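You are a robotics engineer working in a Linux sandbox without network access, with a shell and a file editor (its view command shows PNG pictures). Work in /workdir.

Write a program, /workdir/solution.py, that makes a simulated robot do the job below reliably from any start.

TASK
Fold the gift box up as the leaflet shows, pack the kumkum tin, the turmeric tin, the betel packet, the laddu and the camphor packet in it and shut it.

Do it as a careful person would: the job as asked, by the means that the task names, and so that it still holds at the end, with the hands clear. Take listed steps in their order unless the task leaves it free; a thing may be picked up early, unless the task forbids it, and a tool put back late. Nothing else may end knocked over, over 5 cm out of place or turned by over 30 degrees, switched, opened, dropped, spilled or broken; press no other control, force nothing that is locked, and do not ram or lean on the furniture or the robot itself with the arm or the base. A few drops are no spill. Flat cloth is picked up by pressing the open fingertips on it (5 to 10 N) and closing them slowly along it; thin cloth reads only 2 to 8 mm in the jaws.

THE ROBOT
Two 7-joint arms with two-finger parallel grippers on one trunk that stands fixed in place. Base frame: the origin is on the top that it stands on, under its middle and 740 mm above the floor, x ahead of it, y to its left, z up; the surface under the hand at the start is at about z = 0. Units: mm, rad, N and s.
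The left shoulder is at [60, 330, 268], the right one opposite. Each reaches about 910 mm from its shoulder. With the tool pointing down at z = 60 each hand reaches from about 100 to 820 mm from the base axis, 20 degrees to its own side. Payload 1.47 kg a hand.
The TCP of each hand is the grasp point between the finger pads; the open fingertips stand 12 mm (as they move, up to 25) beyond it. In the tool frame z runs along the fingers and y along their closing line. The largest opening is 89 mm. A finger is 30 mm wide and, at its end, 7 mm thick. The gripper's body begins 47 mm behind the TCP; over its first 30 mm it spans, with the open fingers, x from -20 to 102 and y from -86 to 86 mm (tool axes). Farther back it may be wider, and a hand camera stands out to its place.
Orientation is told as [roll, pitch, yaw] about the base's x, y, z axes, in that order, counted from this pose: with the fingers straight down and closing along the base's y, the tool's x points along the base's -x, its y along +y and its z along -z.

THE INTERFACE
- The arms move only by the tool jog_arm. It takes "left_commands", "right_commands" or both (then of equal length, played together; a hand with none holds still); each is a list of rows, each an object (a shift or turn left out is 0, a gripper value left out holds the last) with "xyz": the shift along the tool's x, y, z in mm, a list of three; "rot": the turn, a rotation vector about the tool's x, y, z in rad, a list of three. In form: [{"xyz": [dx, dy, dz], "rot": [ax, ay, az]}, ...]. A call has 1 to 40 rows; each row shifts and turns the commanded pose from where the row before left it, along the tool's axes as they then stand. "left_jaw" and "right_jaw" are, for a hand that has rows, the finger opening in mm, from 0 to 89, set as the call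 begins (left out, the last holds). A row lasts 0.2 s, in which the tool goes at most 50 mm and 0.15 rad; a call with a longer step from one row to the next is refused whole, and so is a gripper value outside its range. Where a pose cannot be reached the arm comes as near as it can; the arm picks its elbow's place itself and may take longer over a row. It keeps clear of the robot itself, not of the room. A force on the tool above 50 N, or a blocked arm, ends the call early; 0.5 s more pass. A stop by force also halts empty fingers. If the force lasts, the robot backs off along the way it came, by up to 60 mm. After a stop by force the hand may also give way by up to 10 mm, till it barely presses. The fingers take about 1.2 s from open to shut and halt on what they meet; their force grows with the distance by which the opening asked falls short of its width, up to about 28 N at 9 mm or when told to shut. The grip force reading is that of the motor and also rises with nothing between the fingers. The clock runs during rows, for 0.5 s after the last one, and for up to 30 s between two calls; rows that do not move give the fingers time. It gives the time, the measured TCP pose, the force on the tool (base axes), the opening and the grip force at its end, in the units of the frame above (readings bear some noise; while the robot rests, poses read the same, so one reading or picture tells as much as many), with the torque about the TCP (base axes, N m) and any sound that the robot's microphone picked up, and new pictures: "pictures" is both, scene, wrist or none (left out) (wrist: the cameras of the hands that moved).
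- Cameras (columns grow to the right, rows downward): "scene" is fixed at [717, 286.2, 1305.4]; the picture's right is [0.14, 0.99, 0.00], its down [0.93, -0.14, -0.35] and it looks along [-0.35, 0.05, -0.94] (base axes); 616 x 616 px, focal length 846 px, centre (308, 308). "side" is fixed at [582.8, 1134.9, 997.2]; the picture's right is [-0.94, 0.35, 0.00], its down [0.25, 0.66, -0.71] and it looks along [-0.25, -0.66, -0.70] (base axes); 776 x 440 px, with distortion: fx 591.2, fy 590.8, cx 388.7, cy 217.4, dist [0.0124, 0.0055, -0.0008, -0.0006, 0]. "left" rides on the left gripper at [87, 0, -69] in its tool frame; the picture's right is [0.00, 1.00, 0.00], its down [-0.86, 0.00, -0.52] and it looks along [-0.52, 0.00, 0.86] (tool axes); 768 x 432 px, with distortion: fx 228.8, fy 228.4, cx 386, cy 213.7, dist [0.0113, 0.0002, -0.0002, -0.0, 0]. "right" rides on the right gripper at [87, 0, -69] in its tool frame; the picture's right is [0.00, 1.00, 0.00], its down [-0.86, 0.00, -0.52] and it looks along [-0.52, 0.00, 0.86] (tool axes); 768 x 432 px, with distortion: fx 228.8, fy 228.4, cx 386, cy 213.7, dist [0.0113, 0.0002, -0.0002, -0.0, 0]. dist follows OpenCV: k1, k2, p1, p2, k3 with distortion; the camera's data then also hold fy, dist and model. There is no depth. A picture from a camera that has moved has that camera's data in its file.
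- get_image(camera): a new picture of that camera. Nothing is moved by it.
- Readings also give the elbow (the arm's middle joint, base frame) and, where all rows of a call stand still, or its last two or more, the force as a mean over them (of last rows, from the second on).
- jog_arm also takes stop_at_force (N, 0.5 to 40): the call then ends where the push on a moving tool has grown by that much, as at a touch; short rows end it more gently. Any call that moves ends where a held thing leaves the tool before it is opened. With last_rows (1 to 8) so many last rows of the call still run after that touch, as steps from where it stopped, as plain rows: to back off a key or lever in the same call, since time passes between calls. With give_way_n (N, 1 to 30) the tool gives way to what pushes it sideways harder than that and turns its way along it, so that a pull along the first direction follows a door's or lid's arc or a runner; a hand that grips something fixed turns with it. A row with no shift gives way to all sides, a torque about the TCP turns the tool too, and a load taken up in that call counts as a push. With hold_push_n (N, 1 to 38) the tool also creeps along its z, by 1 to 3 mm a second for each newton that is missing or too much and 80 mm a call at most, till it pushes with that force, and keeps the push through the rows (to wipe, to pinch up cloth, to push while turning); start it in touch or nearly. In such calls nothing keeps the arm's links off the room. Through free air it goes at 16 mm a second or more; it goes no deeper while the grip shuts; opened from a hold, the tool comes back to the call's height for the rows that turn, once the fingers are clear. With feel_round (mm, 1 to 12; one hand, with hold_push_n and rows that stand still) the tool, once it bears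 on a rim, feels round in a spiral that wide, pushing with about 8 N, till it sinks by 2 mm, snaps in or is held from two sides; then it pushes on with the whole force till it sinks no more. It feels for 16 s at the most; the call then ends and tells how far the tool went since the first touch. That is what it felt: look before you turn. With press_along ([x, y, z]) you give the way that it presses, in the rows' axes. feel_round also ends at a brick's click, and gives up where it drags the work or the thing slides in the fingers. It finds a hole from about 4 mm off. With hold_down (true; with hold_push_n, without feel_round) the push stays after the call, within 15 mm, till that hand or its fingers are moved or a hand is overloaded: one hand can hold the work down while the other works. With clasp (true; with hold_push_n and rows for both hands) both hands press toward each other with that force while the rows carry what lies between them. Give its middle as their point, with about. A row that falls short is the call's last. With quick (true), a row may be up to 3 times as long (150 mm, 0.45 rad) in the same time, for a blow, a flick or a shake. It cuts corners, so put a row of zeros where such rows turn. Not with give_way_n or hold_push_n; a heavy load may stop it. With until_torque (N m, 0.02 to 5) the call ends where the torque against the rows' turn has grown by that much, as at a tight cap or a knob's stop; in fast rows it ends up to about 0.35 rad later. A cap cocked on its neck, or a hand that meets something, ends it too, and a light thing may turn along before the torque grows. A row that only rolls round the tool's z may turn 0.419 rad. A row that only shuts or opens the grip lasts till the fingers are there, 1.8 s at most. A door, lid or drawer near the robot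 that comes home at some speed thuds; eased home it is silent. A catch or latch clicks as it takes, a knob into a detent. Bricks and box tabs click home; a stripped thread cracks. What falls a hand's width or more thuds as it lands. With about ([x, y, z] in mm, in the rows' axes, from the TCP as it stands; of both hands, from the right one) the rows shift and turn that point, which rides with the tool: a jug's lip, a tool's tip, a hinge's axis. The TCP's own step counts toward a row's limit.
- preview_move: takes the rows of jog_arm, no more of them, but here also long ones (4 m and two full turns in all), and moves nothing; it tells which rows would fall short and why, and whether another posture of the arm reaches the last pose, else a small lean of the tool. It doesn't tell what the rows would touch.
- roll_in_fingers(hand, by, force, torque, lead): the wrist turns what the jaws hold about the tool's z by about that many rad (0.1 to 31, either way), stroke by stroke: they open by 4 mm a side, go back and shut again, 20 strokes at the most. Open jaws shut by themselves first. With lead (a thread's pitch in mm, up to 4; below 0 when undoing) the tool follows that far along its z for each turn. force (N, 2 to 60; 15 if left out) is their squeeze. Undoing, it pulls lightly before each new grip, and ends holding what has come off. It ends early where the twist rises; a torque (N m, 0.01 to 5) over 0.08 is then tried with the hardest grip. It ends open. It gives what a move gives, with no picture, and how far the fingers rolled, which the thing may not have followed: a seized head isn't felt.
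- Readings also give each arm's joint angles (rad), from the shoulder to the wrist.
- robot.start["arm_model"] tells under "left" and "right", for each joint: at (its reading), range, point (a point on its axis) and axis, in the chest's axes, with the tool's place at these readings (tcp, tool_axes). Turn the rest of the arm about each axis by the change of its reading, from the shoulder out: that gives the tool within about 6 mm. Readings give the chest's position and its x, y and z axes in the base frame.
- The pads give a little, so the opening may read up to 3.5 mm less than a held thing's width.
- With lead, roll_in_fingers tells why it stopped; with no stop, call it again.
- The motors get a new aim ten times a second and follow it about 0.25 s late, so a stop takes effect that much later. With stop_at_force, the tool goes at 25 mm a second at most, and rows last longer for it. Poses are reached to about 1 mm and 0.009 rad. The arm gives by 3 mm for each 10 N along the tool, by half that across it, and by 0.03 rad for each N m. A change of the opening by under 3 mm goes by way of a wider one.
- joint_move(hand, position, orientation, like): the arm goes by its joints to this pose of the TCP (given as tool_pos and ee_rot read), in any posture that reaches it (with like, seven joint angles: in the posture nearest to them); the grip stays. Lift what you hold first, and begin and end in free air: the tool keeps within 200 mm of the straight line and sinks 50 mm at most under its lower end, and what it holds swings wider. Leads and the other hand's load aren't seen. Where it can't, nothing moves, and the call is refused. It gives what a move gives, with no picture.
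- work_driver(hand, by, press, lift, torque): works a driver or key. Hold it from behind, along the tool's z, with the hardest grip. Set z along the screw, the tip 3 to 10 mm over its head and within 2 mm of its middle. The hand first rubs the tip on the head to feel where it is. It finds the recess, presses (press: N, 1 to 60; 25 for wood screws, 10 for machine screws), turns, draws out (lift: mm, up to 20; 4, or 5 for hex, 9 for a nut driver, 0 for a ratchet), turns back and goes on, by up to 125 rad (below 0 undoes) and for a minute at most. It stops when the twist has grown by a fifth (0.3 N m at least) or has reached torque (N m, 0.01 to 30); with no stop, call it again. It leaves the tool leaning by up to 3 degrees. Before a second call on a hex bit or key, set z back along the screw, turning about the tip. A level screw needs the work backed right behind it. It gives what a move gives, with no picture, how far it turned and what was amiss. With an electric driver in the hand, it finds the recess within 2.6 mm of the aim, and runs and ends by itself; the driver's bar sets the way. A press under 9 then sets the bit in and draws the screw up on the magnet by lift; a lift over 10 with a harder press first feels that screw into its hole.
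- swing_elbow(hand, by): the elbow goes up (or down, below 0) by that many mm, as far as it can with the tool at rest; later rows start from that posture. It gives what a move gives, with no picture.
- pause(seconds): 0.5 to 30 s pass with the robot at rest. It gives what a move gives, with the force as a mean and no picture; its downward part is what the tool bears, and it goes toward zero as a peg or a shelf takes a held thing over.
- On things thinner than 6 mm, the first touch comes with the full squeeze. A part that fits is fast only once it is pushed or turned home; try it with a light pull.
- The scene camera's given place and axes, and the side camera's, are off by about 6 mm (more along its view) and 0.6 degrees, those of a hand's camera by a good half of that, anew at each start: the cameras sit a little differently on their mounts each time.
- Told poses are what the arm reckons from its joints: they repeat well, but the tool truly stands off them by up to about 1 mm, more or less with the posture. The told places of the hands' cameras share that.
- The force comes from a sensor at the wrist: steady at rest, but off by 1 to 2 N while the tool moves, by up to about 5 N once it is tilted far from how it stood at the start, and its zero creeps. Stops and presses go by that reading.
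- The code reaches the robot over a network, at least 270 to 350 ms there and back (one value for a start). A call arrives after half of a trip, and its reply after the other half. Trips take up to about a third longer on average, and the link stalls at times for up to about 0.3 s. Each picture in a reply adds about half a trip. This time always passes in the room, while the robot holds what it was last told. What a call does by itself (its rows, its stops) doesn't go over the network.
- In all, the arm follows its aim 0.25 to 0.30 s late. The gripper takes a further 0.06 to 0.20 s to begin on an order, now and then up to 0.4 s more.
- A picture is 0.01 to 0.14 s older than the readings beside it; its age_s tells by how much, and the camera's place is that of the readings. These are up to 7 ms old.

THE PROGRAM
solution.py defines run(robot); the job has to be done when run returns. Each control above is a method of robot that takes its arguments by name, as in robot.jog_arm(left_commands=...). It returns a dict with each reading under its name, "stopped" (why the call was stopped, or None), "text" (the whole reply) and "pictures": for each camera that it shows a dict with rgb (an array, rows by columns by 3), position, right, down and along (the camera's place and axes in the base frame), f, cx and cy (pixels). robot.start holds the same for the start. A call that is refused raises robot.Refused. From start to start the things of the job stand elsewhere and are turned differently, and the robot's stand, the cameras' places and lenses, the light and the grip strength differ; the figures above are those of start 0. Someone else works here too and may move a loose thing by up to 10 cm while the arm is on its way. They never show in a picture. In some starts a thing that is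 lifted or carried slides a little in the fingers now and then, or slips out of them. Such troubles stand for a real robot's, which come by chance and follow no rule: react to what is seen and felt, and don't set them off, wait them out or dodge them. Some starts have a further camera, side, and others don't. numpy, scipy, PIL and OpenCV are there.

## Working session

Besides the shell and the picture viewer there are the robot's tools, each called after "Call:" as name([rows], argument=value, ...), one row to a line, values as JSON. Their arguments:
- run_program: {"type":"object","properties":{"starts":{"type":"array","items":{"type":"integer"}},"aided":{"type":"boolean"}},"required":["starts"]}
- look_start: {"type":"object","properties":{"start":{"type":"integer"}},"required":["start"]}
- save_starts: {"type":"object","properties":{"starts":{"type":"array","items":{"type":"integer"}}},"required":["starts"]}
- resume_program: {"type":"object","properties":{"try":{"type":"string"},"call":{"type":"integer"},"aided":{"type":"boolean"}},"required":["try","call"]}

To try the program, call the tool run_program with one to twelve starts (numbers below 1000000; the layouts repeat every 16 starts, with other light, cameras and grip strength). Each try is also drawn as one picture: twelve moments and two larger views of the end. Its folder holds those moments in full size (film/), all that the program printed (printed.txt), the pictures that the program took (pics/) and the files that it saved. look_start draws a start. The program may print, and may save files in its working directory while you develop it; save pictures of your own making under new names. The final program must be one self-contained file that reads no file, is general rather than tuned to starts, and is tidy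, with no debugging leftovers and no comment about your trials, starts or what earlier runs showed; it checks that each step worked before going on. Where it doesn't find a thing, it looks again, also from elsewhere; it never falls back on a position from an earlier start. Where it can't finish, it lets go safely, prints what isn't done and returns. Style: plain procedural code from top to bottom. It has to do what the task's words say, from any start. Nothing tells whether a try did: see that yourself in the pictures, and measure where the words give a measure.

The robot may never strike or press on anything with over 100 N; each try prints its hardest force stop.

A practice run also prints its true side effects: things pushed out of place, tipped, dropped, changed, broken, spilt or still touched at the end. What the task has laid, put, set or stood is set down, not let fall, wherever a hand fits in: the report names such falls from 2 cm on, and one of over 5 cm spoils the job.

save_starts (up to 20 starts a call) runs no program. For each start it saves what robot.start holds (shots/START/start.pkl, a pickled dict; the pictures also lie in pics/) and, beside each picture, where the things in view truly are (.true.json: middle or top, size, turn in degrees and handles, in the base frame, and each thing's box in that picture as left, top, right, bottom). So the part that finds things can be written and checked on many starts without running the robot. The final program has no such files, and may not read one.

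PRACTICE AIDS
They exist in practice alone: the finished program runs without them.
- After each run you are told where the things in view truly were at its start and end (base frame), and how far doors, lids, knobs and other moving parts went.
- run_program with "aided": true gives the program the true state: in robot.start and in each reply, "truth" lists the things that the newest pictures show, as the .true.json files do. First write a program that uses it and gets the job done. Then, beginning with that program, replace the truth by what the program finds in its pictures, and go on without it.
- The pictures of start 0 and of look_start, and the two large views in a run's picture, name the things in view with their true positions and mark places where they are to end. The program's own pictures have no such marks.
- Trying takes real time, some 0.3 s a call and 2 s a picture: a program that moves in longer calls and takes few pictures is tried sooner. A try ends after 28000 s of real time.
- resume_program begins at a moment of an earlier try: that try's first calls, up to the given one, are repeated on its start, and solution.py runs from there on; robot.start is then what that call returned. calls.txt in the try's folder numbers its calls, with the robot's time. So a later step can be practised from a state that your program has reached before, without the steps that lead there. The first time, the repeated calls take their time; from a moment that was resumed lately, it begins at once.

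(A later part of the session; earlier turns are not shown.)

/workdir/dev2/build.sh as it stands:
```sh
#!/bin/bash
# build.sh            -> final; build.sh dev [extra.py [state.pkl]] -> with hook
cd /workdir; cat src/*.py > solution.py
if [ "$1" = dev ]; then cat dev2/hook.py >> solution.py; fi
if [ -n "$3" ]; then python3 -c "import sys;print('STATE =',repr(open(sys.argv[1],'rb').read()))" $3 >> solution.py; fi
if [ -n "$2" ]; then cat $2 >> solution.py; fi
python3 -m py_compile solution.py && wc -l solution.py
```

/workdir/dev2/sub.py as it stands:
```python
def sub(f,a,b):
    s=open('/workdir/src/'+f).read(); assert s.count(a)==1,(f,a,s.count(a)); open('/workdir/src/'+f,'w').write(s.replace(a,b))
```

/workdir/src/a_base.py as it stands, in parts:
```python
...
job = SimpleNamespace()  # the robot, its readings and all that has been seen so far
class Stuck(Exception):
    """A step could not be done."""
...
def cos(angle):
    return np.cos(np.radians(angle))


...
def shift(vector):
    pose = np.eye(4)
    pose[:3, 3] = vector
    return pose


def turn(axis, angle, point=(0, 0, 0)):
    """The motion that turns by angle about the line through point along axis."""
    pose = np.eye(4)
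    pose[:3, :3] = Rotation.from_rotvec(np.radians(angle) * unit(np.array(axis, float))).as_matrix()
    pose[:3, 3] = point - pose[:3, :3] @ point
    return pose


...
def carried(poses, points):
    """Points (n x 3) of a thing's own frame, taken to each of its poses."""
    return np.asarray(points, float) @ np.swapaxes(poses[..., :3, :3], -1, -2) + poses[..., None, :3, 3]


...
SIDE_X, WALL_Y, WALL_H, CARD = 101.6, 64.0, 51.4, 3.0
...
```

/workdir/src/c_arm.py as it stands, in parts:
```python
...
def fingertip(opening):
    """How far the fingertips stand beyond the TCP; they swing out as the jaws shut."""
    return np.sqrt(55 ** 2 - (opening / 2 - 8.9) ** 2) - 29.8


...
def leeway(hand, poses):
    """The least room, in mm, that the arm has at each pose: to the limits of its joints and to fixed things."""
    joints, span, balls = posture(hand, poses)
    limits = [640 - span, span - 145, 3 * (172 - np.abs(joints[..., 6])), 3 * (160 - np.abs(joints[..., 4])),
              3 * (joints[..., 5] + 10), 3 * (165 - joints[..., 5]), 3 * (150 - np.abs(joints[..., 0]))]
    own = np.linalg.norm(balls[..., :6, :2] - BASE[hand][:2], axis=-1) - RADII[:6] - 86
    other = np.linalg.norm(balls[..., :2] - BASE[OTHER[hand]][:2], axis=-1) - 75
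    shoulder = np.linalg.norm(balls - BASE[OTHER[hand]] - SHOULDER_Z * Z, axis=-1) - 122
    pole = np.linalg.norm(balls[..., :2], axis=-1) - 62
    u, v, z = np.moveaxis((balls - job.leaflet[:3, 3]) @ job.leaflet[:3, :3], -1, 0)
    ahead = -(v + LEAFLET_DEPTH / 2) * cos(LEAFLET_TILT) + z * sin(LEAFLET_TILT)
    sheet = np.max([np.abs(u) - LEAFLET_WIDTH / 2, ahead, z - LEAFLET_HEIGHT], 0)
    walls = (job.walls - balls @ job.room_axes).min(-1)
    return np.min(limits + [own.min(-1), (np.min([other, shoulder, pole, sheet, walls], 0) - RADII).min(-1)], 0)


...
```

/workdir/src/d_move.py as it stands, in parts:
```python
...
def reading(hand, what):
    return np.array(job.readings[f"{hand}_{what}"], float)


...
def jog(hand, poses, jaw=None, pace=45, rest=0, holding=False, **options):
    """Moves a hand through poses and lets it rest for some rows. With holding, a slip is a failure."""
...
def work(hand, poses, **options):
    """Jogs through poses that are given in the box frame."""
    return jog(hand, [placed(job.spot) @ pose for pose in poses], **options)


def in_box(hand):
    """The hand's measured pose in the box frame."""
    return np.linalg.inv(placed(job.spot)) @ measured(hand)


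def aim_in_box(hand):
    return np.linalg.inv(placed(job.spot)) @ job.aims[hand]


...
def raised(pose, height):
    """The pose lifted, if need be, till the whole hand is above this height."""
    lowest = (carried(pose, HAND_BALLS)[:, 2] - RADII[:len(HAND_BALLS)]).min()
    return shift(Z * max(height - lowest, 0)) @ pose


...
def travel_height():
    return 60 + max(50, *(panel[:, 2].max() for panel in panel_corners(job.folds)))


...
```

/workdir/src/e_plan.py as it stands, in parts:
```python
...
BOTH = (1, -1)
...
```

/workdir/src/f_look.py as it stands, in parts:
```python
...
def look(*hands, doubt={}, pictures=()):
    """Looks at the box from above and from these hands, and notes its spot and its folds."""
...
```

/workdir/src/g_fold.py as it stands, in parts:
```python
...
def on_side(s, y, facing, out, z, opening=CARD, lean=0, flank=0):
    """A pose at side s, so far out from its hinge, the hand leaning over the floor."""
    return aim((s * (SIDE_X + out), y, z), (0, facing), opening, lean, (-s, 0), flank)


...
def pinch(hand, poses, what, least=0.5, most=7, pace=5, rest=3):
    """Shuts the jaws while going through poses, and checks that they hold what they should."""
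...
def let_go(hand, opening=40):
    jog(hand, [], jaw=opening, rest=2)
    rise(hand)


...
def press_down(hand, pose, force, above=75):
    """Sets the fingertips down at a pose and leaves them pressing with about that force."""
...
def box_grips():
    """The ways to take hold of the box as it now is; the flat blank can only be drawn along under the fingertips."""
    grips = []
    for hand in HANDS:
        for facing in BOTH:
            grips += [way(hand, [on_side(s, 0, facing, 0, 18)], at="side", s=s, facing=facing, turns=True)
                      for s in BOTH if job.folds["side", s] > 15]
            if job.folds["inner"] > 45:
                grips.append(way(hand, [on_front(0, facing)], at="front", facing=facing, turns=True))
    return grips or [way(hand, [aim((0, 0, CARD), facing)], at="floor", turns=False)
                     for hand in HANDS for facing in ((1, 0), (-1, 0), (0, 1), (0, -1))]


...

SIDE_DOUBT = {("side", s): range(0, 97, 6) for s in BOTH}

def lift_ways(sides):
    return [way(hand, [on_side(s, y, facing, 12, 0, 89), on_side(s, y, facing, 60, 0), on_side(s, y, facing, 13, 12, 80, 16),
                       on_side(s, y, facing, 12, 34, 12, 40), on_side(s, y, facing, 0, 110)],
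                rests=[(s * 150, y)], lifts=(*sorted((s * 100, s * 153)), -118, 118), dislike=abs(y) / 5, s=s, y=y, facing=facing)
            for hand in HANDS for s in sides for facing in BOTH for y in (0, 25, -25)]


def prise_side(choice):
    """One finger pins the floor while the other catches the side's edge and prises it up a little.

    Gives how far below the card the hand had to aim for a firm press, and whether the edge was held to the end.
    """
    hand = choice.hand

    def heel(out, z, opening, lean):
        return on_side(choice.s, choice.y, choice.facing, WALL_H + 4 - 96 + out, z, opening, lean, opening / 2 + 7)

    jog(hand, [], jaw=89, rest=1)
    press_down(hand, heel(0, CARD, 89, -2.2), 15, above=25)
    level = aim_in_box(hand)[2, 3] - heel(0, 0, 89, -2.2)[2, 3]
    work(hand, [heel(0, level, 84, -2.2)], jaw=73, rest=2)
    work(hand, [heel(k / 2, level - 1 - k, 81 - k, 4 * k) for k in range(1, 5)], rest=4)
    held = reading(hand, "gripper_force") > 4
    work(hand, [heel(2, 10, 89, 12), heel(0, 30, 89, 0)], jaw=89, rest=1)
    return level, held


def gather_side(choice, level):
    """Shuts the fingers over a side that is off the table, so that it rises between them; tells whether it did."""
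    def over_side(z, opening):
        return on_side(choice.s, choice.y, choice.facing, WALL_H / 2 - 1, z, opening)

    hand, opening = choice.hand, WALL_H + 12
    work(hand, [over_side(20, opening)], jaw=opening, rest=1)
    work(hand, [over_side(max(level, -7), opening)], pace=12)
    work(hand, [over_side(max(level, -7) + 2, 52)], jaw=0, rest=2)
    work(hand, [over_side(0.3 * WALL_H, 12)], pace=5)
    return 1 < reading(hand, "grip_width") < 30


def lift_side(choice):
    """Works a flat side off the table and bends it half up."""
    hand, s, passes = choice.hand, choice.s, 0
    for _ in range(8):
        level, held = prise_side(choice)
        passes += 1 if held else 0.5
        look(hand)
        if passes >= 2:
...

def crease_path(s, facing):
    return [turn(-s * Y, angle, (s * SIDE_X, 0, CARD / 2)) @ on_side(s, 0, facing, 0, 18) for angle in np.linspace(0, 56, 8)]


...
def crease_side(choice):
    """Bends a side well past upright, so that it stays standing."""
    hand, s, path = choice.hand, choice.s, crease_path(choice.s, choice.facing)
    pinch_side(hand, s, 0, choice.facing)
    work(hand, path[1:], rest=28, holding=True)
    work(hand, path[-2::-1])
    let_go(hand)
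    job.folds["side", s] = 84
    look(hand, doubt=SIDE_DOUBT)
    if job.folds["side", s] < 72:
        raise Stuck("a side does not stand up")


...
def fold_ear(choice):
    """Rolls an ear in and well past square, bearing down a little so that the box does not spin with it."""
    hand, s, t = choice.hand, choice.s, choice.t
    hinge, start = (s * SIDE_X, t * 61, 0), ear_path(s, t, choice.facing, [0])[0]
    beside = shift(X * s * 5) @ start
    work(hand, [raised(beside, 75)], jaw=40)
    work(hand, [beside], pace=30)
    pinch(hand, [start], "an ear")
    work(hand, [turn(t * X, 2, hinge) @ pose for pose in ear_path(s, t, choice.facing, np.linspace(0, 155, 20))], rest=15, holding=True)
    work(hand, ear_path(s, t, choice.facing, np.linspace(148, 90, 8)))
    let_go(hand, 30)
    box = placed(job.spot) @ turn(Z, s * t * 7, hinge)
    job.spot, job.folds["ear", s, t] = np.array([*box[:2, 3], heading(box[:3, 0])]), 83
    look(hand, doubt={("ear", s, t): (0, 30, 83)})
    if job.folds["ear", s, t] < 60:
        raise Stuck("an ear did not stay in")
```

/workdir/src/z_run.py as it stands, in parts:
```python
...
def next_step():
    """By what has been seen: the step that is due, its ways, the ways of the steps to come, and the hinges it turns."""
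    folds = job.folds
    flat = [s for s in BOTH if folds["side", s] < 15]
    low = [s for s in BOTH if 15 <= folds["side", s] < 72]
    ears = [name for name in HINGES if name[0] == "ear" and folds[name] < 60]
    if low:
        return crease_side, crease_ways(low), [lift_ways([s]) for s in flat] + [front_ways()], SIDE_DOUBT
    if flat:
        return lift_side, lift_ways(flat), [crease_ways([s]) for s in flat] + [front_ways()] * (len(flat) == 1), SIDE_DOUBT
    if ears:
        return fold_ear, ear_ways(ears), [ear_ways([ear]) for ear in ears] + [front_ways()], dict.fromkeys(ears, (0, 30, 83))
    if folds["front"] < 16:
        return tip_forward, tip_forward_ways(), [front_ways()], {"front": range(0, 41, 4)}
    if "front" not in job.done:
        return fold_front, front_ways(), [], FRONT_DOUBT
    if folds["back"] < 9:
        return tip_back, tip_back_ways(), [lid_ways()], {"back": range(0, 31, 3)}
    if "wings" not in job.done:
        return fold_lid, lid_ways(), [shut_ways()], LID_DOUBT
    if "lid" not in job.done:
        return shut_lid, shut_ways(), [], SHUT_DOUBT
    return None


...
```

```bash
cd /workdir; python3 - <<'E'
exec(open('/workdir/dev2/sub.py').read())
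s=open('src/g_fold.py').read()
a=s.index('def prise_side'); b=s.index('def crease_path')
s=s[:a]+'''def prise_side(choice):
    """One finger pins the floor while the other catches the side's edge and prises it up; tells whether it held."""
    hand = choice.hand

    def heel(out, z, opening, lean):
        return on_side(choice.s, choice.y, choice.facing, out - 33.5, z, opening, lean, opening / 2)

    jog(hand, [], jaw=89, rest=1)
    press_down(hand, heel(0, CARD, 89, -2.2), 15, above=25)
    level = aim_in_box(hand)[2, 3] - heel(0, 0, 89, -2.2)[2, 3]
    work(hand, [heel(2, level, 84, -2.2)], jaw=73, rest=2)
    work(hand, [heel(5, level - 1 - lean / 10, 79 - lean / 5, lean) for lean in np.linspace(-1, 23, 32)], rest=5)
    held = reading(hand, "gripper_force") > 4
    work(hand, [heel(2, 10, 89, 16), heel(0, 35, 89, 0)], jaw=89, rest=1)
    return held


def gather_side(choice):
    """Shuts the fingers over a side that is off the table, so that it rises between them; tells whether it did."""
    def over_side(out, z, opening):
        return on_side(choice.s, choice.y, choice.facing, out, z, opening)

    hand, opening = choice.hand, WALL_H + 12
    jog(hand, [], jaw=opening, rest=1)
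    press_down(hand, over_side(25, CARD, opening), 11, above=40)
    level = aim_in_box(hand)[2, 3] - over_side(25, 0, opening)[2, 3]
    work(hand, [over_side(28, level + 2, 52)], jaw=0, rest=2)
    work(hand, [over_side(38, 15, 12)], pace=5)
    return 1 < reading(hand, "grip_width") < 30


def lift_side(choice):
    """Works a side off the table and bends it half up."""
    hand, s = choice.hand, choice.s
    loose = job.folds["side", s] > 14
    for _ in range(5):
        if not loose:
            loose = prise_side(choice)
            look(hand)
        elif gather_side(choice):
            break
        else:
            let_go(hand, 89)
            look(hand)
            loose = False
    else:
        raise Stuck("a side would not come off the table")
    gap = reading(hand, "grip_width")
    tips, slope = carried(in_box(hand), [Z * fingertip(gap)])[0], 0.3
    for _ in range(20):
        slope = np.arcsin(np.clip((tips[2] + gap * np.tan(slope) - CARD) / WALL_H, 0, 0.8))
    hinge, hold = (tips[0] + s * (gap / 2 - WALL_H * np.cos(slope)) * (gap > 7), 0, CARD / 2), aim_in_box(hand)
    work(hand, [turn(-s * Y, angle, hinge) @ hold for angle in range(8, 41, 8)], rest=5)
    jog(hand, [], jaw=70, rest=2)
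    clear = on_side(s, choice.y, choice.facing, 25, 60, 70)
    work(hand, [clear, raised(clear, travel_height())])
    job.folds["side", s] = 48
    look(hand, doubt=SIDE_DOUBT)
    if job.folds["side", s] < HALF_UP:
        raise Stuck("a side sank back")


'''+s[b:]
open('src/g_fold.py','w').write(s)
sub('g_fold.py','SIDE_DOUBT = {','HALF_UP, STANDING = 42, 72  # angles of a side\nSIDE_DOUBT = {')
sub('g_fold.py','for s in BOTH if job.folds["side", s] > 15]','for s in BOTH if job.folds["side", s] >= HALF_UP]')
sub('g_fold.py','if job.folds["side", s] < 72:','if job.folds["side", s] < STANDING:')
sub('g_fold.py','on_side(s, y, facing, 13, 12, 80, 16)','on_side(s, y, facing, 6, 15, 75, 23)')
sub('g_fold.py','on_side(s, y, facing, 12, 34, 12, 40)','on_side(s, y, facing, 22, 38, 12, 40)')
sub('g_fold.py','''shift(X * s * 5) @ start
    work(hand, [raised(beside, 75)], jaw=40)''','''shift(X * s * 12) @ start
    work(hand, [raised(beside, 75)], jaw=70)''')
sub('g_fold.py','pinch(hand, [start], "an ear")','pinch(hand, [start], "an ear", pace=3)')
sub('z_run.py','''folds["side", s] < 15]''','''folds["side", s] < HALF_UP]''')
sub('z_run.py','''if 15 <= folds["side", s] < 72]''','''if HALF_UP <= folds["side", s] < STANDING]''')
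sub('c_arm.py','axis=-1) - 122','axis=-1) - 112')
E
dev2/build.sh dev
```

```text
1562 solution.py
```

Call:
run_program(starts=[9,1], aided=true)

```text
start 9: the program ran to its end; ended at 748 s after 361 calls; force stops 0; side effects: none; picture: runs/087_start9/film.png
truly, at the start (base frame, mm): gift box middle [259.0, -12.0, 2.0], turned 70.0 degrees; kumkum tin middle [186.0, -224.0, 19.0], turned -106.0 degrees; gift box inside top [257.0, -11.0, 3.0], turned 70.0 degrees; turmeric tin middle [186.0, -307.0, 19.0], turned -102.0 degrees; betel packet middle [342.0, -236.0, 19.0], turned -94.0 degrees; laddu middle [262.0, -272.0, 24.0], turned -98.0 degrees; camphor packet middle [337.0, -323.0, 19.0], turned -90.0 degrees; gift box inner wall middle [397.0, -62.0, 2.0], turned to -0.0 degrees (shut 90.0, open 0.0); gift box wall top middle [370.0, -52.0, 2.0], turned to -0.0 degrees (shut 90.0, open 0.0); gift box front wall middle [343.0, -43.0, 2.0], turned to -0.0 degrees (shut 90.0, open 0.0); gift box right front ear middle [387.0, 77.0, 2.0], turned to -0.0 degrees (shut 90.0, open 0.0); gift box left front ear middle [300.0, -162.0, 2.0], turned to -0.0 degrees (shut 90.0, open 0.0); gift box right side middle [302.0, 108.0, 2.0], turned to 0.0 degrees (shut 90.0, open 0.0); gift box left side middle [215.0, -131.0, 2.0], turned to 0.0 degrees (shut 90.0, open 0.0); purple felt board middle [262.0, -272.0, 5.0], turned -96.0 degrees; gift box back wall middle [174.0, 19.0, 2.0], turned to -0.0 degrees (shut 90.0, open 0.0)
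truly, at the end (base frame, mm): gift box middle [314.0, 67.0, 2.0], turned -23.0 degrees; kumkum tin middle [186.0, -225.0, 19.0], turned -106.0 degrees; gift box inside top [315.0, 69.0, 3.0], turned -23.0 degrees; turmeric tin middle [186.0, -307.0, 19.0], turned -102.0 degrees; betel packet middle [342.0, -237.0, 19.0], turned -94.0 degrees; laddu middle [262.0, -273.0, 24.0], turned -98.0 degrees; camphor packet middle [337.0, -324.0, 19.0], turned -90.0 degrees; gift box inner wall middle [286.0, 1.0, 57.0], turned to 65.0 degrees (shut 90.0, open 0.0); gift box wall top middle [277.0, -21.0, 45.0], turned to 44.0 degrees (shut 90.0, open 0.0); gift box front wall middle [283.0, -7.0, 22.0], turned to 51.6 degrees (shut 90.0, open 0.0); gift box left front ear middle [219.0, 38.0, 31.0], turned to 84.5 degrees (shut 90.0, open 0.0); gift box right front ear middle [358.0, -21.0, 30.0], turned to 84.3 degrees (shut 90.0, open 0.0); gift box left side middle [217.0, 108.0, 27.0], turned to 82.5 degrees (shut 90.0, open 0.0); gift box right side middle [410.0, 27.0, 27.0], turned to 84.8 degrees (shut 90.0, open 0.0); gift box left back ear middle [268.0, 155.0, 31.0], turned to 85.0 degrees (shut 90.0, open 0.0); gift box right back ear middle [408.0, 96.0, 29.0], turned to 84.9 degrees (shut 90.0, open 0.0)
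truly, parts that move: gift box inner wall turns from 90 (shut) to 0 (open) degrees: -0 at the start, -0 to 109.9 on the way, 65 at the end; gift box wall top turns from 90 (shut) to 0 (open) degrees: -0 at the start, -0 to 93.1 on the way, 44 at the end; gift box front wall turns from 90 (shut) to 0 (open) degrees: -0 at the start, -0 to 91.6 on the way, 51.6 at the end; gift box right front ear turns from 90 (shut) to 0 (open) degrees: -0 at the start, -22.9 to 148 on the way, 84.3 at the end; gift box left front ear turns from 90 (shut) to 0 (open) degrees: -0 at the start, -11.2 to 148.4 on the way, 84.5 at the end; gift box right side turns from 90 (shut) to 0 (open) degrees: 0 at the start, 0 to 144.5 on the way, 84.8 at the end; gift box left side turns from 90 (shut) to 0 (open) degrees: 0 at the start, 0 to 140 on the way, 82.5 at the end; gift box back wall turns from 90 (shut) to 0 (open) degrees: -0 at the start, -1.8 to 1.6 on the way, 0 at the end
 [ 60.1 -44.6  21.1] F [ 0.1  0.3 -0.4] w 0.0 g 22.8 
  338 700s r fold_front/roll_front tip [ 60.7 -31.1 124.8] F [ 0.5 -0.1 -0.5] w 0.0 g 22.9 
  339 702s r fold_front/squeeze_front tip [ 60.4 -68.3 133.4] F [ 0.4 -0.  -0.2] w 79.6 g 0.2 
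  340 704s r fold_front/squeeze_front tip [ 60.5 -67.7  29.3] F [ 0.2 -0.2 -0.3] w 80.0 g 0.0 
  341 706s r fold_front/squeeze_front tip [ 60.4 -26.4  40.6] F [ 0.8 -2.9  0.7] w 80.8 g 1.9 
  342 708s r fold_front/squeeze_front tip [ 61.8 -35.3  63. ] F [ 2.  -2.9 -0.1] w 80.8 g 1.7 
  343 710s r fold_front/squeeze_front tip [ 60.5 -48.1  53.3] F [ 1.1 -2.5  0.7] w 44.1 g 1.2 
  344 714s r fold_front/squeeze_front tip [ 61.1 -52.3  32.5] F [-1.1  2.9 10.4] w 44.8 g 3.3 
  345 716s r fold_front/squeeze_front tip [ 61.2 -52.1  26.9] F [-0.4  1.8  6.5] w 27.9 g 8.9 
  346 718s r fold_front/squeeze_front tip [ 61.7 -53.2  17.7] F [-0.1  0.6  0.9] w 40.1 g 0.6 stopped in row 4 (right hand): the held thing left the tool;
  347 720s r fold_front/squeeze_front tip [ 59.6 -54.   10.9] F [0.8 0.5 0.9] w 29.3 g 0.6 stopped in row 4 (right hand): the held thing left the tool;
  348 721s r fold_front/squeeze_front tip [ 60.4 -53.8  10.2] F [-0.6 -0.4  1.7] w 26.0 g 1.5 
  349 729s r fold_front/squeeze_front tip [ 61.  -59.6   7.8] F [ 0.7  0.2 -0.6] w 9.1 g 24.0 
  350 731s r fold_front/squeeze_front tip [ 60.6 -58.8   7.8] F [ 0.4 -0.  -0.3] w 26.4 g 0.0 
  351 732s r fold_front/rise tip [ 60.4 -59.1 112.2] F [ 0.7  0.2 -0.6] w 26.4 g 0.0 
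  352 734s l fold_front/rise tip [-31.8  33.1 126.2] F [ 0.2 -0.3  0.2] w 44.1 g 0.1 
  353 736s l travel/swing tip [-84.1 181.8 306.5] F [0.1 0.1 0. ] w 44.1 g 0.0 
  354 738s r fold_front/click_front tip [  0.6 -58.4  74.8] F [ 0.7  0.2 -0.7] w 0.0 g 20.4 
  355 739s r fold_front/click_front tip [  0.6 -58.   61.6] F [ 0.6 -0.1 -0.5] w 0.0 g 20.2 
  356 741s r click_front/touch_down tip [  0.7 -57.9  56.4] F [ 0.5 -0.8  0.3] w 0.0 g 20.8 stopped in row 7 (right hand): the force on the tool changed
  357 742s r fold_front/click_front tip [  0.8 -56.8  55.7] F [-0.3 -1.8  5. ] w 0.0 g 22.1 
  358 744s r fold_front/click_front tip [  0.8 -56.6  55.4] F [-1.2 -3.3  9.9] w 0.0 g 22.6 
  359 745s r fold_front/click_front tip [  0.7 -56.3  55.4] F [-0.6 -5.7 17.4] w 0.0 g 22.1 
  360 746s r fold_front/click_front tip [  0.8 -56.2  55.3] F [-1.8 -8.2 24.3] w 0.0 g 22.0 
  361 748s r click_front/rise tip [  0.6 -57.9 112.8] F [ 0.7  0.2 -0.2] w 0.0 g 21.1 
Not done: the tabs did not click.
END 361 748s

start 1: the program ran to its end; ended at 477 s after 246 calls; force stops 0; side effects: none; picture: runs/087_start1/film.png
truly, at the start (base frame, mm): gift box middle [267.0, 213.0, 2.0], turned 53.0 degrees; kumkum tin middle [552.0, 585.0, 19.0], turned 152.0 degrees; gift box inside top [265.0, 214.0, 3.0], turned 53.0 degrees; turmeric tin middle [471.0, 602.0, 19.0], turned 156.0 degrees; betel packet middle [507.0, 435.0, 19.0], turned 164.0 degrees; laddu middle [490.0, 521.0, 24.0], turned 160.0 degrees; camphor packet middle [423.0, 458.0, 19.0], turned 168.0 degrees; gift box leaflet middle [458.0, -7.0, 133.0], turned -129.0 degrees; gift box inner wall middle [384.0, 125.0, 2.0], turned to -0.0 degrees (shut 90.0, open 0.0); gift box wall top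 middle [362.0, 142.0, 2.0], turned to -0.0 degrees (shut 90.0, open 0.0); gift box front wall middle [339.0, 160.0, 2.0], turned to -0.0 degrees (shut 90.0, open 0.0); gift box left front ear middle [263.0, 58.0, 2.0], turned to -0.0 degrees (shut 90.0, open 0.0); gift box right back ear middle [272.0, 369.0, 2.0], turned to 0.0 degrees (shut 90.0, open 0.0); gift box right side middle [343.0, 315.0, 2.0], turned to 0.0 degrees (shut 90.0, open 0.0); purple felt board middle [490.0, 521.0, 5.0], turned 162.0 degrees; gift box right front ear middle [415.0, 261.0, 2.0], turned to -0.0 degrees (shut 90.0, open 0.0)
truly, at the end (base frame, mm): gift box middle [180.0, 116.0, 2.0], turned 49.0 degrees; kumkum tin middle [552.0, 585.0, 19.0], turned 152.0 degrees; gift box inside top [179.0, 117.0, 3.0], turned 49.0 degrees; turmeric tin middle [471.0, 602.0, 19.0], turned 156.0 degrees; betel packet middle [507.0, 435.0, 19.0], turned 164.0 degrees; laddu middle [490.0, 521.0, 24.0], turned 160.0 degrees; camphor packet middle [423.0, 458.0, 19.0], turned 168.0 degrees; gift box right side middle [262.0, 212.0, 9.0], turned to 17.4 degrees (shut 90.0, open 0.0); gift box right back ear middle [194.0, 270.0, 9.0], turned to 0.2 degrees (shut 90.0, open 0.0); gift box right front ear middle [330.0, 153.0, 9.0], turned to 0.3 degrees (shut 90.0, open 0.0); gift box back wall middle [112.0, 174.0, 2.0], turned to -0.0 degrees (shut 90.0, open 0.0); gift box front wall middle [248.0, 58.0, 2.0], turned to 0.0 degrees (shut 90.0, open 0.0); gift box wall top middle [270.0, 39.0, 2.0], turned to 0.0 degrees (shut 90.0, open 0.0); gift box right lid wing middle [121.0, 319.0, 2.0], turned to 0.2 degrees (shut 90.0, open 0.0); gift box inner wall middle [292.0, 20.0, 2.0], turned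 to 0.0 degrees (shut 90.0, open 0.0); gift box lid middle [48.0, 229.0, 2.0], turned to -0.0 degrees (shut 90.0, open 0.0)
truly, parts that move: gift box inner wall turns from 90 (shut) to 0 (open) degrees: -0 at the start, -0 to -0 on the way, 0 at the end; gift box wall top turns from 90 (shut) to 0 (open) degrees: -0 at the start, -0 to -0 on the way, 0 at the end; gift box front wall turns from 90 (shut) to 0 (open) degrees: -0 at the start, -0 to 0.2 on the way, 0 at the end; gift box left front ear turns from 90 (shut) to 0 (open) degrees: -0 at the start, -0 to 0.2 on the way, 0.2 at the end; gift box right back ear turns from 90 (shut) to 0 (open) degrees: 0 at the start, 0 to 0.2 on the way, 0.2 at the end; gift box right side turns from 90 (shut) to 0 (open) degrees: 0 at the start, 0 to 28 on the way, 17.4 at the end; gift box right front ear turns from 90 (shut) to 0 (open) degrees: -0 at the start, -0 to 0.4 on the way, 0.3 at the end; gift box back wall turns from 90 (shut) to 0 (open) degrees: -0 at the start, -0 to 0.1 on the way, -0 at the end
ise_side tip [106.1   0.8  10.1] F [-0.9  0.7  2. ] w 80.9 g 3.1 stopped in row 34 (right hand): the held thing left the tool
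  220 429s r lift_side/prise_side tip [107.2   0.1   7.5] F [-1.6  0.9  4.7] w 74.4 g 2.1 
  221 430s r lift_side/prise_side tip [113.6  -0.1  34.8] F [ 0.   0.  -0.3] w 88.7 g 0.1 
LOOK 223 ['s', 'r'] [195.1 129.2  50.2] err [-1.9 -0.5 -0.8] share 0.84 hits 124 cpu 0.3 s+=17/15
  224 433s r lift_side/prise_side tip [120.3  -1.7  34.4] F [ 0.1  0.1 -0.1] w 88.7 g 0.0 
  225 434s r prise_side/press_down tip [113.2  -1.    5.5] F [ 0.   0.  -0.4] w 88.7 g 0.1 
  226 436s r press_down/touch_down tip [113.7  -0.6   1.5] F [-0.4  0.2  0.4] w 88.7 g 0.2 stopped in row 7 (right hand): the force on the tool changed
  227 438s r prise_side/press_down tip [114.7  -0.8   1.4] F [-2.7 -1.7  9.9] w 89.3 g 0.3 
  228 439s r prise_side/press_down tip [115.3  -0.7   1.3] F [-3.5 -2.2 12.7] w 89.6 g 1.4 
  229 441s r lift_side/prise_side tip [117.9  -0.1   1.2] F [ 0.7 -0.6 15. ] w 74.4 g 8.5 
  230 450s r lift_side/prise_side tip [108.    0.2   8.1] F [1.3 0.8 2.5] w 74.1 g 1.3 
  231 451s r lift_side/prise_side tip [112.9  -0.4  35.4] F [ 0.1  0.1 -0.1] w 88.7 g 0.1 
LOOK 233 ['s', 'r'] [187.6 122.3  49.9] err [-2.2 -0.  -0.1] share 0.87 hits 122 cpu 0.2 s+=19/17
  234 453s r lift_side/prise_side tip [123.   -0.7  35.5] F [ 0.2  0.1 -0.2] w 88.7 g 0.2 
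  235 455s r prise_side/press_down tip [112.5   0.1   6.9] F [-0.1  0.1 -0.2] w 88.7 g 0.0 
  236 457s r press_down/touch_down tip [112.7   0.3   2.1] F [-0.1  0.1  0.1] w 88.7 g 0.0 stopped in row 7 (right hand): the force on the tool changed
  237 459s r prise_side/press_down tip [114.5   0.2   1.1] F [-0.8 -0.5  7. ] w 89.6 g 1.2 
  238 460s r prise_side/press_down tip [115.3   0.5   1.2] F [-2.  -1.5 11.8] w 89.6 g 1.7 
  239 461s r prise_side/press_down tip [115.6   0.5   1. ] F [-2.7 -1.5 15.4] w 89.6 g 1.9 
  240 463s r lift_side/prise_side tip [118.7   0.6   1.2] F [ 1.2 -1.4 17.6] w 76.0 g 12.5 
  241 472s r lift_side/prise_side tip [108.5   0.1   6.4] F [0.7 0.9 3.9] w 74.1 g 1.9 
  242 473s r lift_side/prise_side tip [113.2  -0.1  35. ] F [0.2 0.1 0. ] w 88.7 g 0.0 
LOOK 244 ['s', 'r'] [178.7 114.8  48.9] err [-1.8  0.1 -0.1] share 0.84 hits 119 cpu 0.2 s+=20/17
Not done: a side would not come off the table.
  245 476s r free_hands/let_go tip [124.8   0.   35.2] F [-0.1  0.1 -0.1] w 88.7 g 0.0 
  246 477s r let_go/rise tip [124.1   0.6 122.4] F [ 0.1 -0.   0. ] w 88.7 g 0.1 
END 246 477s
```

```bash
cd /workdir; wc -l src/*.py; cat dev2/build.sh; cat src/a_base.py
```

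```text
  148 src/a_base.py
  243 src/b_vision.py
  104 src/c_arm.py
  181 src/d_move.py
  139 src/e_plan.py
   70 src/f_look.py
  245 src/g_fold.py
  235 src/h_walls.py
   56 src/j_shut.py
   71 src/z_run.py
 1492 total
#!/bin/bash
# build.sh            -> final; build.sh dev [extra.py [state.pkl]] -> with hook
cd /workdir; cat src/*.py > solution.py
if [ "$1" = dev ]; then cat dev2/hook.py >> solution.py; fi
if [ -n "$3" ]; then python3 -c "import sys;print('STATE =',repr(open(sys.argv[1],'rb').read()))" $3 >> solution.py; fi
if [ -n "$2" ]; then cat $2 >> solution.py; fi
python3 -m py_compile solution.py && wc -l solution.py
"""Folds the mailer gift box, packs the five gifts into it and shuts it.

Lengths are in mm and angles in degrees. Poses are 4 x 4 matrices. The box frame has its origin
under the middle of the box floor, with y toward the lid and z up.
"""
from types import SimpleNamespace

import cv2
import numpy as np
from scipy.sparse import coo_matrix
from scipy.sparse.csgraph import dijkstra
from scipy.spatial.transform import Rotation

HANDS = ("left", "right")
OTHER = {"left": "right", "right": "left"}
X, Y, Z = np.eye(3)

job = SimpleNamespace()  # the robot, its readings and all that has been seen so far


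class Stuck(Exception):
    """A step could not be done."""


# ---------------------------------------------------------------- geometry

def sin(angle):
    return np.sin(np.radians(angle))


def cos(angle):
    return np.cos(np.radians(angle))


def wrap(angle):
    return (angle + 180) % 360 - 180


def unit(vector):
    return vector / (np.linalg.norm(vector, axis=-1, keepdims=True) + 1e-9)


def dot(a, b):
    return (a * b).sum(-1)


def heading(vector):
    return np.degrees(np.arctan2(vector[..., 1], vector[..., 0]))


def shift(vector):
    pose = np.eye(4)
    pose[:3, 3] = vector
    return pose


def turn(axis, angle, point=(0, 0, 0)):
    """The motion that turns by angle about the line through point along axis."""
    pose = np.eye(4)
    pose[:3, :3] = Rotation.from_rotvec(np.radians(angle) * unit(np.array(axis, float))).as_matrix()
    pose[:3, 3] = point - pose[:3, :3] @ point
    return pose


def placed(spots):
    """The poses of things that stand on the table at (x, y, yaw)."""
    spots = np.asarray(spots, float)
    poses = np.tile(np.eye(4), spots.shape[:-1] + (1, 1))
    poses[..., 0, 0] = poses[..., 1, 1] = cos(spots[..., 2])
    poses[..., 1, 0] = sin(spots[..., 2])
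    poses[..., 0, 1] = -poses[..., 1, 0]
    poses[..., :2, 3] = spots[..., :2]
    return poses


def carried(poses, points):
    """Points (n x 3) of a thing's own frame, taken to each of its poses."""
    return np.asarray(points, float) @ np.swapaxes(poses[..., :3, :3], -1, -2) + poses[..., None, :3, 3]


def lattice(*ranges):
    return np.stack(np.meshgrid(*ranges, indexing="ij"), -1).reshape(-1, len(ranges)).astype(float)


def rectangle(x0, x1, y0, y1):
    return [(x0, y0), (x1, y0), (x1, y1), (x0, y1)]


def mirrored(half):
    """The outline that a right half makes with its mirror image."""
    return list(half) + [(-x, y) for x, y in half[::-1]]


def rim(outline, spacing, z=0):
    """Points along an outline, and the direction of the outline at each."""
    corners = np.array([(x, y, z) for x, y in outline], float)
    points, directions = [], []
    for a, b in zip(corners, np.roll(corners, -1, 0)):
        count = int(np.linalg.norm(b - a) / spacing + 0.5)
        points += [a + (b - a) * (k + 0.5) / count for k in range(count)]
        directions += [unit(b - a)] * count
    return np.array(points), np.array(directions)


# ---------------------------------------------------------------- the things

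SIDE_X, WALL_Y, WALL_H, CARD = 101.6, 64.0, 51.4, 3.0
LID_Y, FLAP_Y, END_Y, WING_X = 115.0, 233.0, 275.0, 97.0

# Each panel of the blank: its parent, a point of its hinge, the way it points from there, its outline.
PANELS = {
    "floor": (None, None, None, rectangle(-SIDE_X, SIDE_X, -WALL_Y, WALL_Y)),
    "front": ("floor", (0, -WALL_Y), (0, -1), rectangle(-100, 100, -115, -WALL_Y)),
    "top": ("front", (0, -115), (0, -1), rectangle(-99, 99, -122, -115)),
    "inner": ("top", (0, -122), (0, -1), rectangle(-97, 97, -171, -122)),
    "back": ("floor", (0, WALL_Y), (0, 1), rectangle(-100, 100, WALL_Y, LID_Y)),
    "lid": ("back", (0, LID_Y), (0, 1), rectangle(-WING_X, WING_X, LID_Y, FLAP_Y)),
    "flap": ("lid", (0, FLAP_Y), (0, 1), mirrored([(91, FLAP_Y), (81, END_Y)])),
}
for s in (1, -1):
    PANELS["side", s] = ("floor", (s * SIDE_X, 0), (s, 0), rectangle(s * SIDE_X, s * 153, -61, 61))
    PANELS["wing", s] = ("lid", (s * WING_X, 0), (s, 0), [(s * x, y) for x, y in (
        (WING_X, 118), (115, 128), (130, 146), (140, 170), (140, 209), (WING_X, 226))])
    for t in (1, -1):
        PANELS["ear", s, t] = (("side", s), (0, t * 61), (0, t), [(s * x, t * y) for x, y in (
            (104, 61), (151, 61), (151, 100), (143, 118), (104, 118))])
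HINGES = list(PANELS)[1:]
RIMS = {name: rim(panel[3], 10, CARD / 2) for name, panel in PANELS.items()}

BOARD = rectangle(-80, 80, -120, 120)
BOARD_TOP = 9.0
LEAFLET_WIDTH, LEAFLET_DEPTH, LEAFLET_HEIGHT, LEAFLET_TILT = 420.0, 193.0, 265.0, 30.0


def panel_poses(folds):
    """Where each panel is in the box frame when the hinges stand at these angles."""
    poses = {"floor": np.eye(4)}
    for name in HINGES:
        parent, (x, y), (dx, dy), _ = PANELS[name]
        poses[name] = poses[parent] @ turn((dy, -dx, 0), folds[name], (x, y, CARD / 2))
    return poses


def panel_corners(folds):
    return [carried(pose, [(x, y, CARD / 2) for x, y in PANELS[name][3]])
            for name, pose in panel_poses(folds).items()]
```

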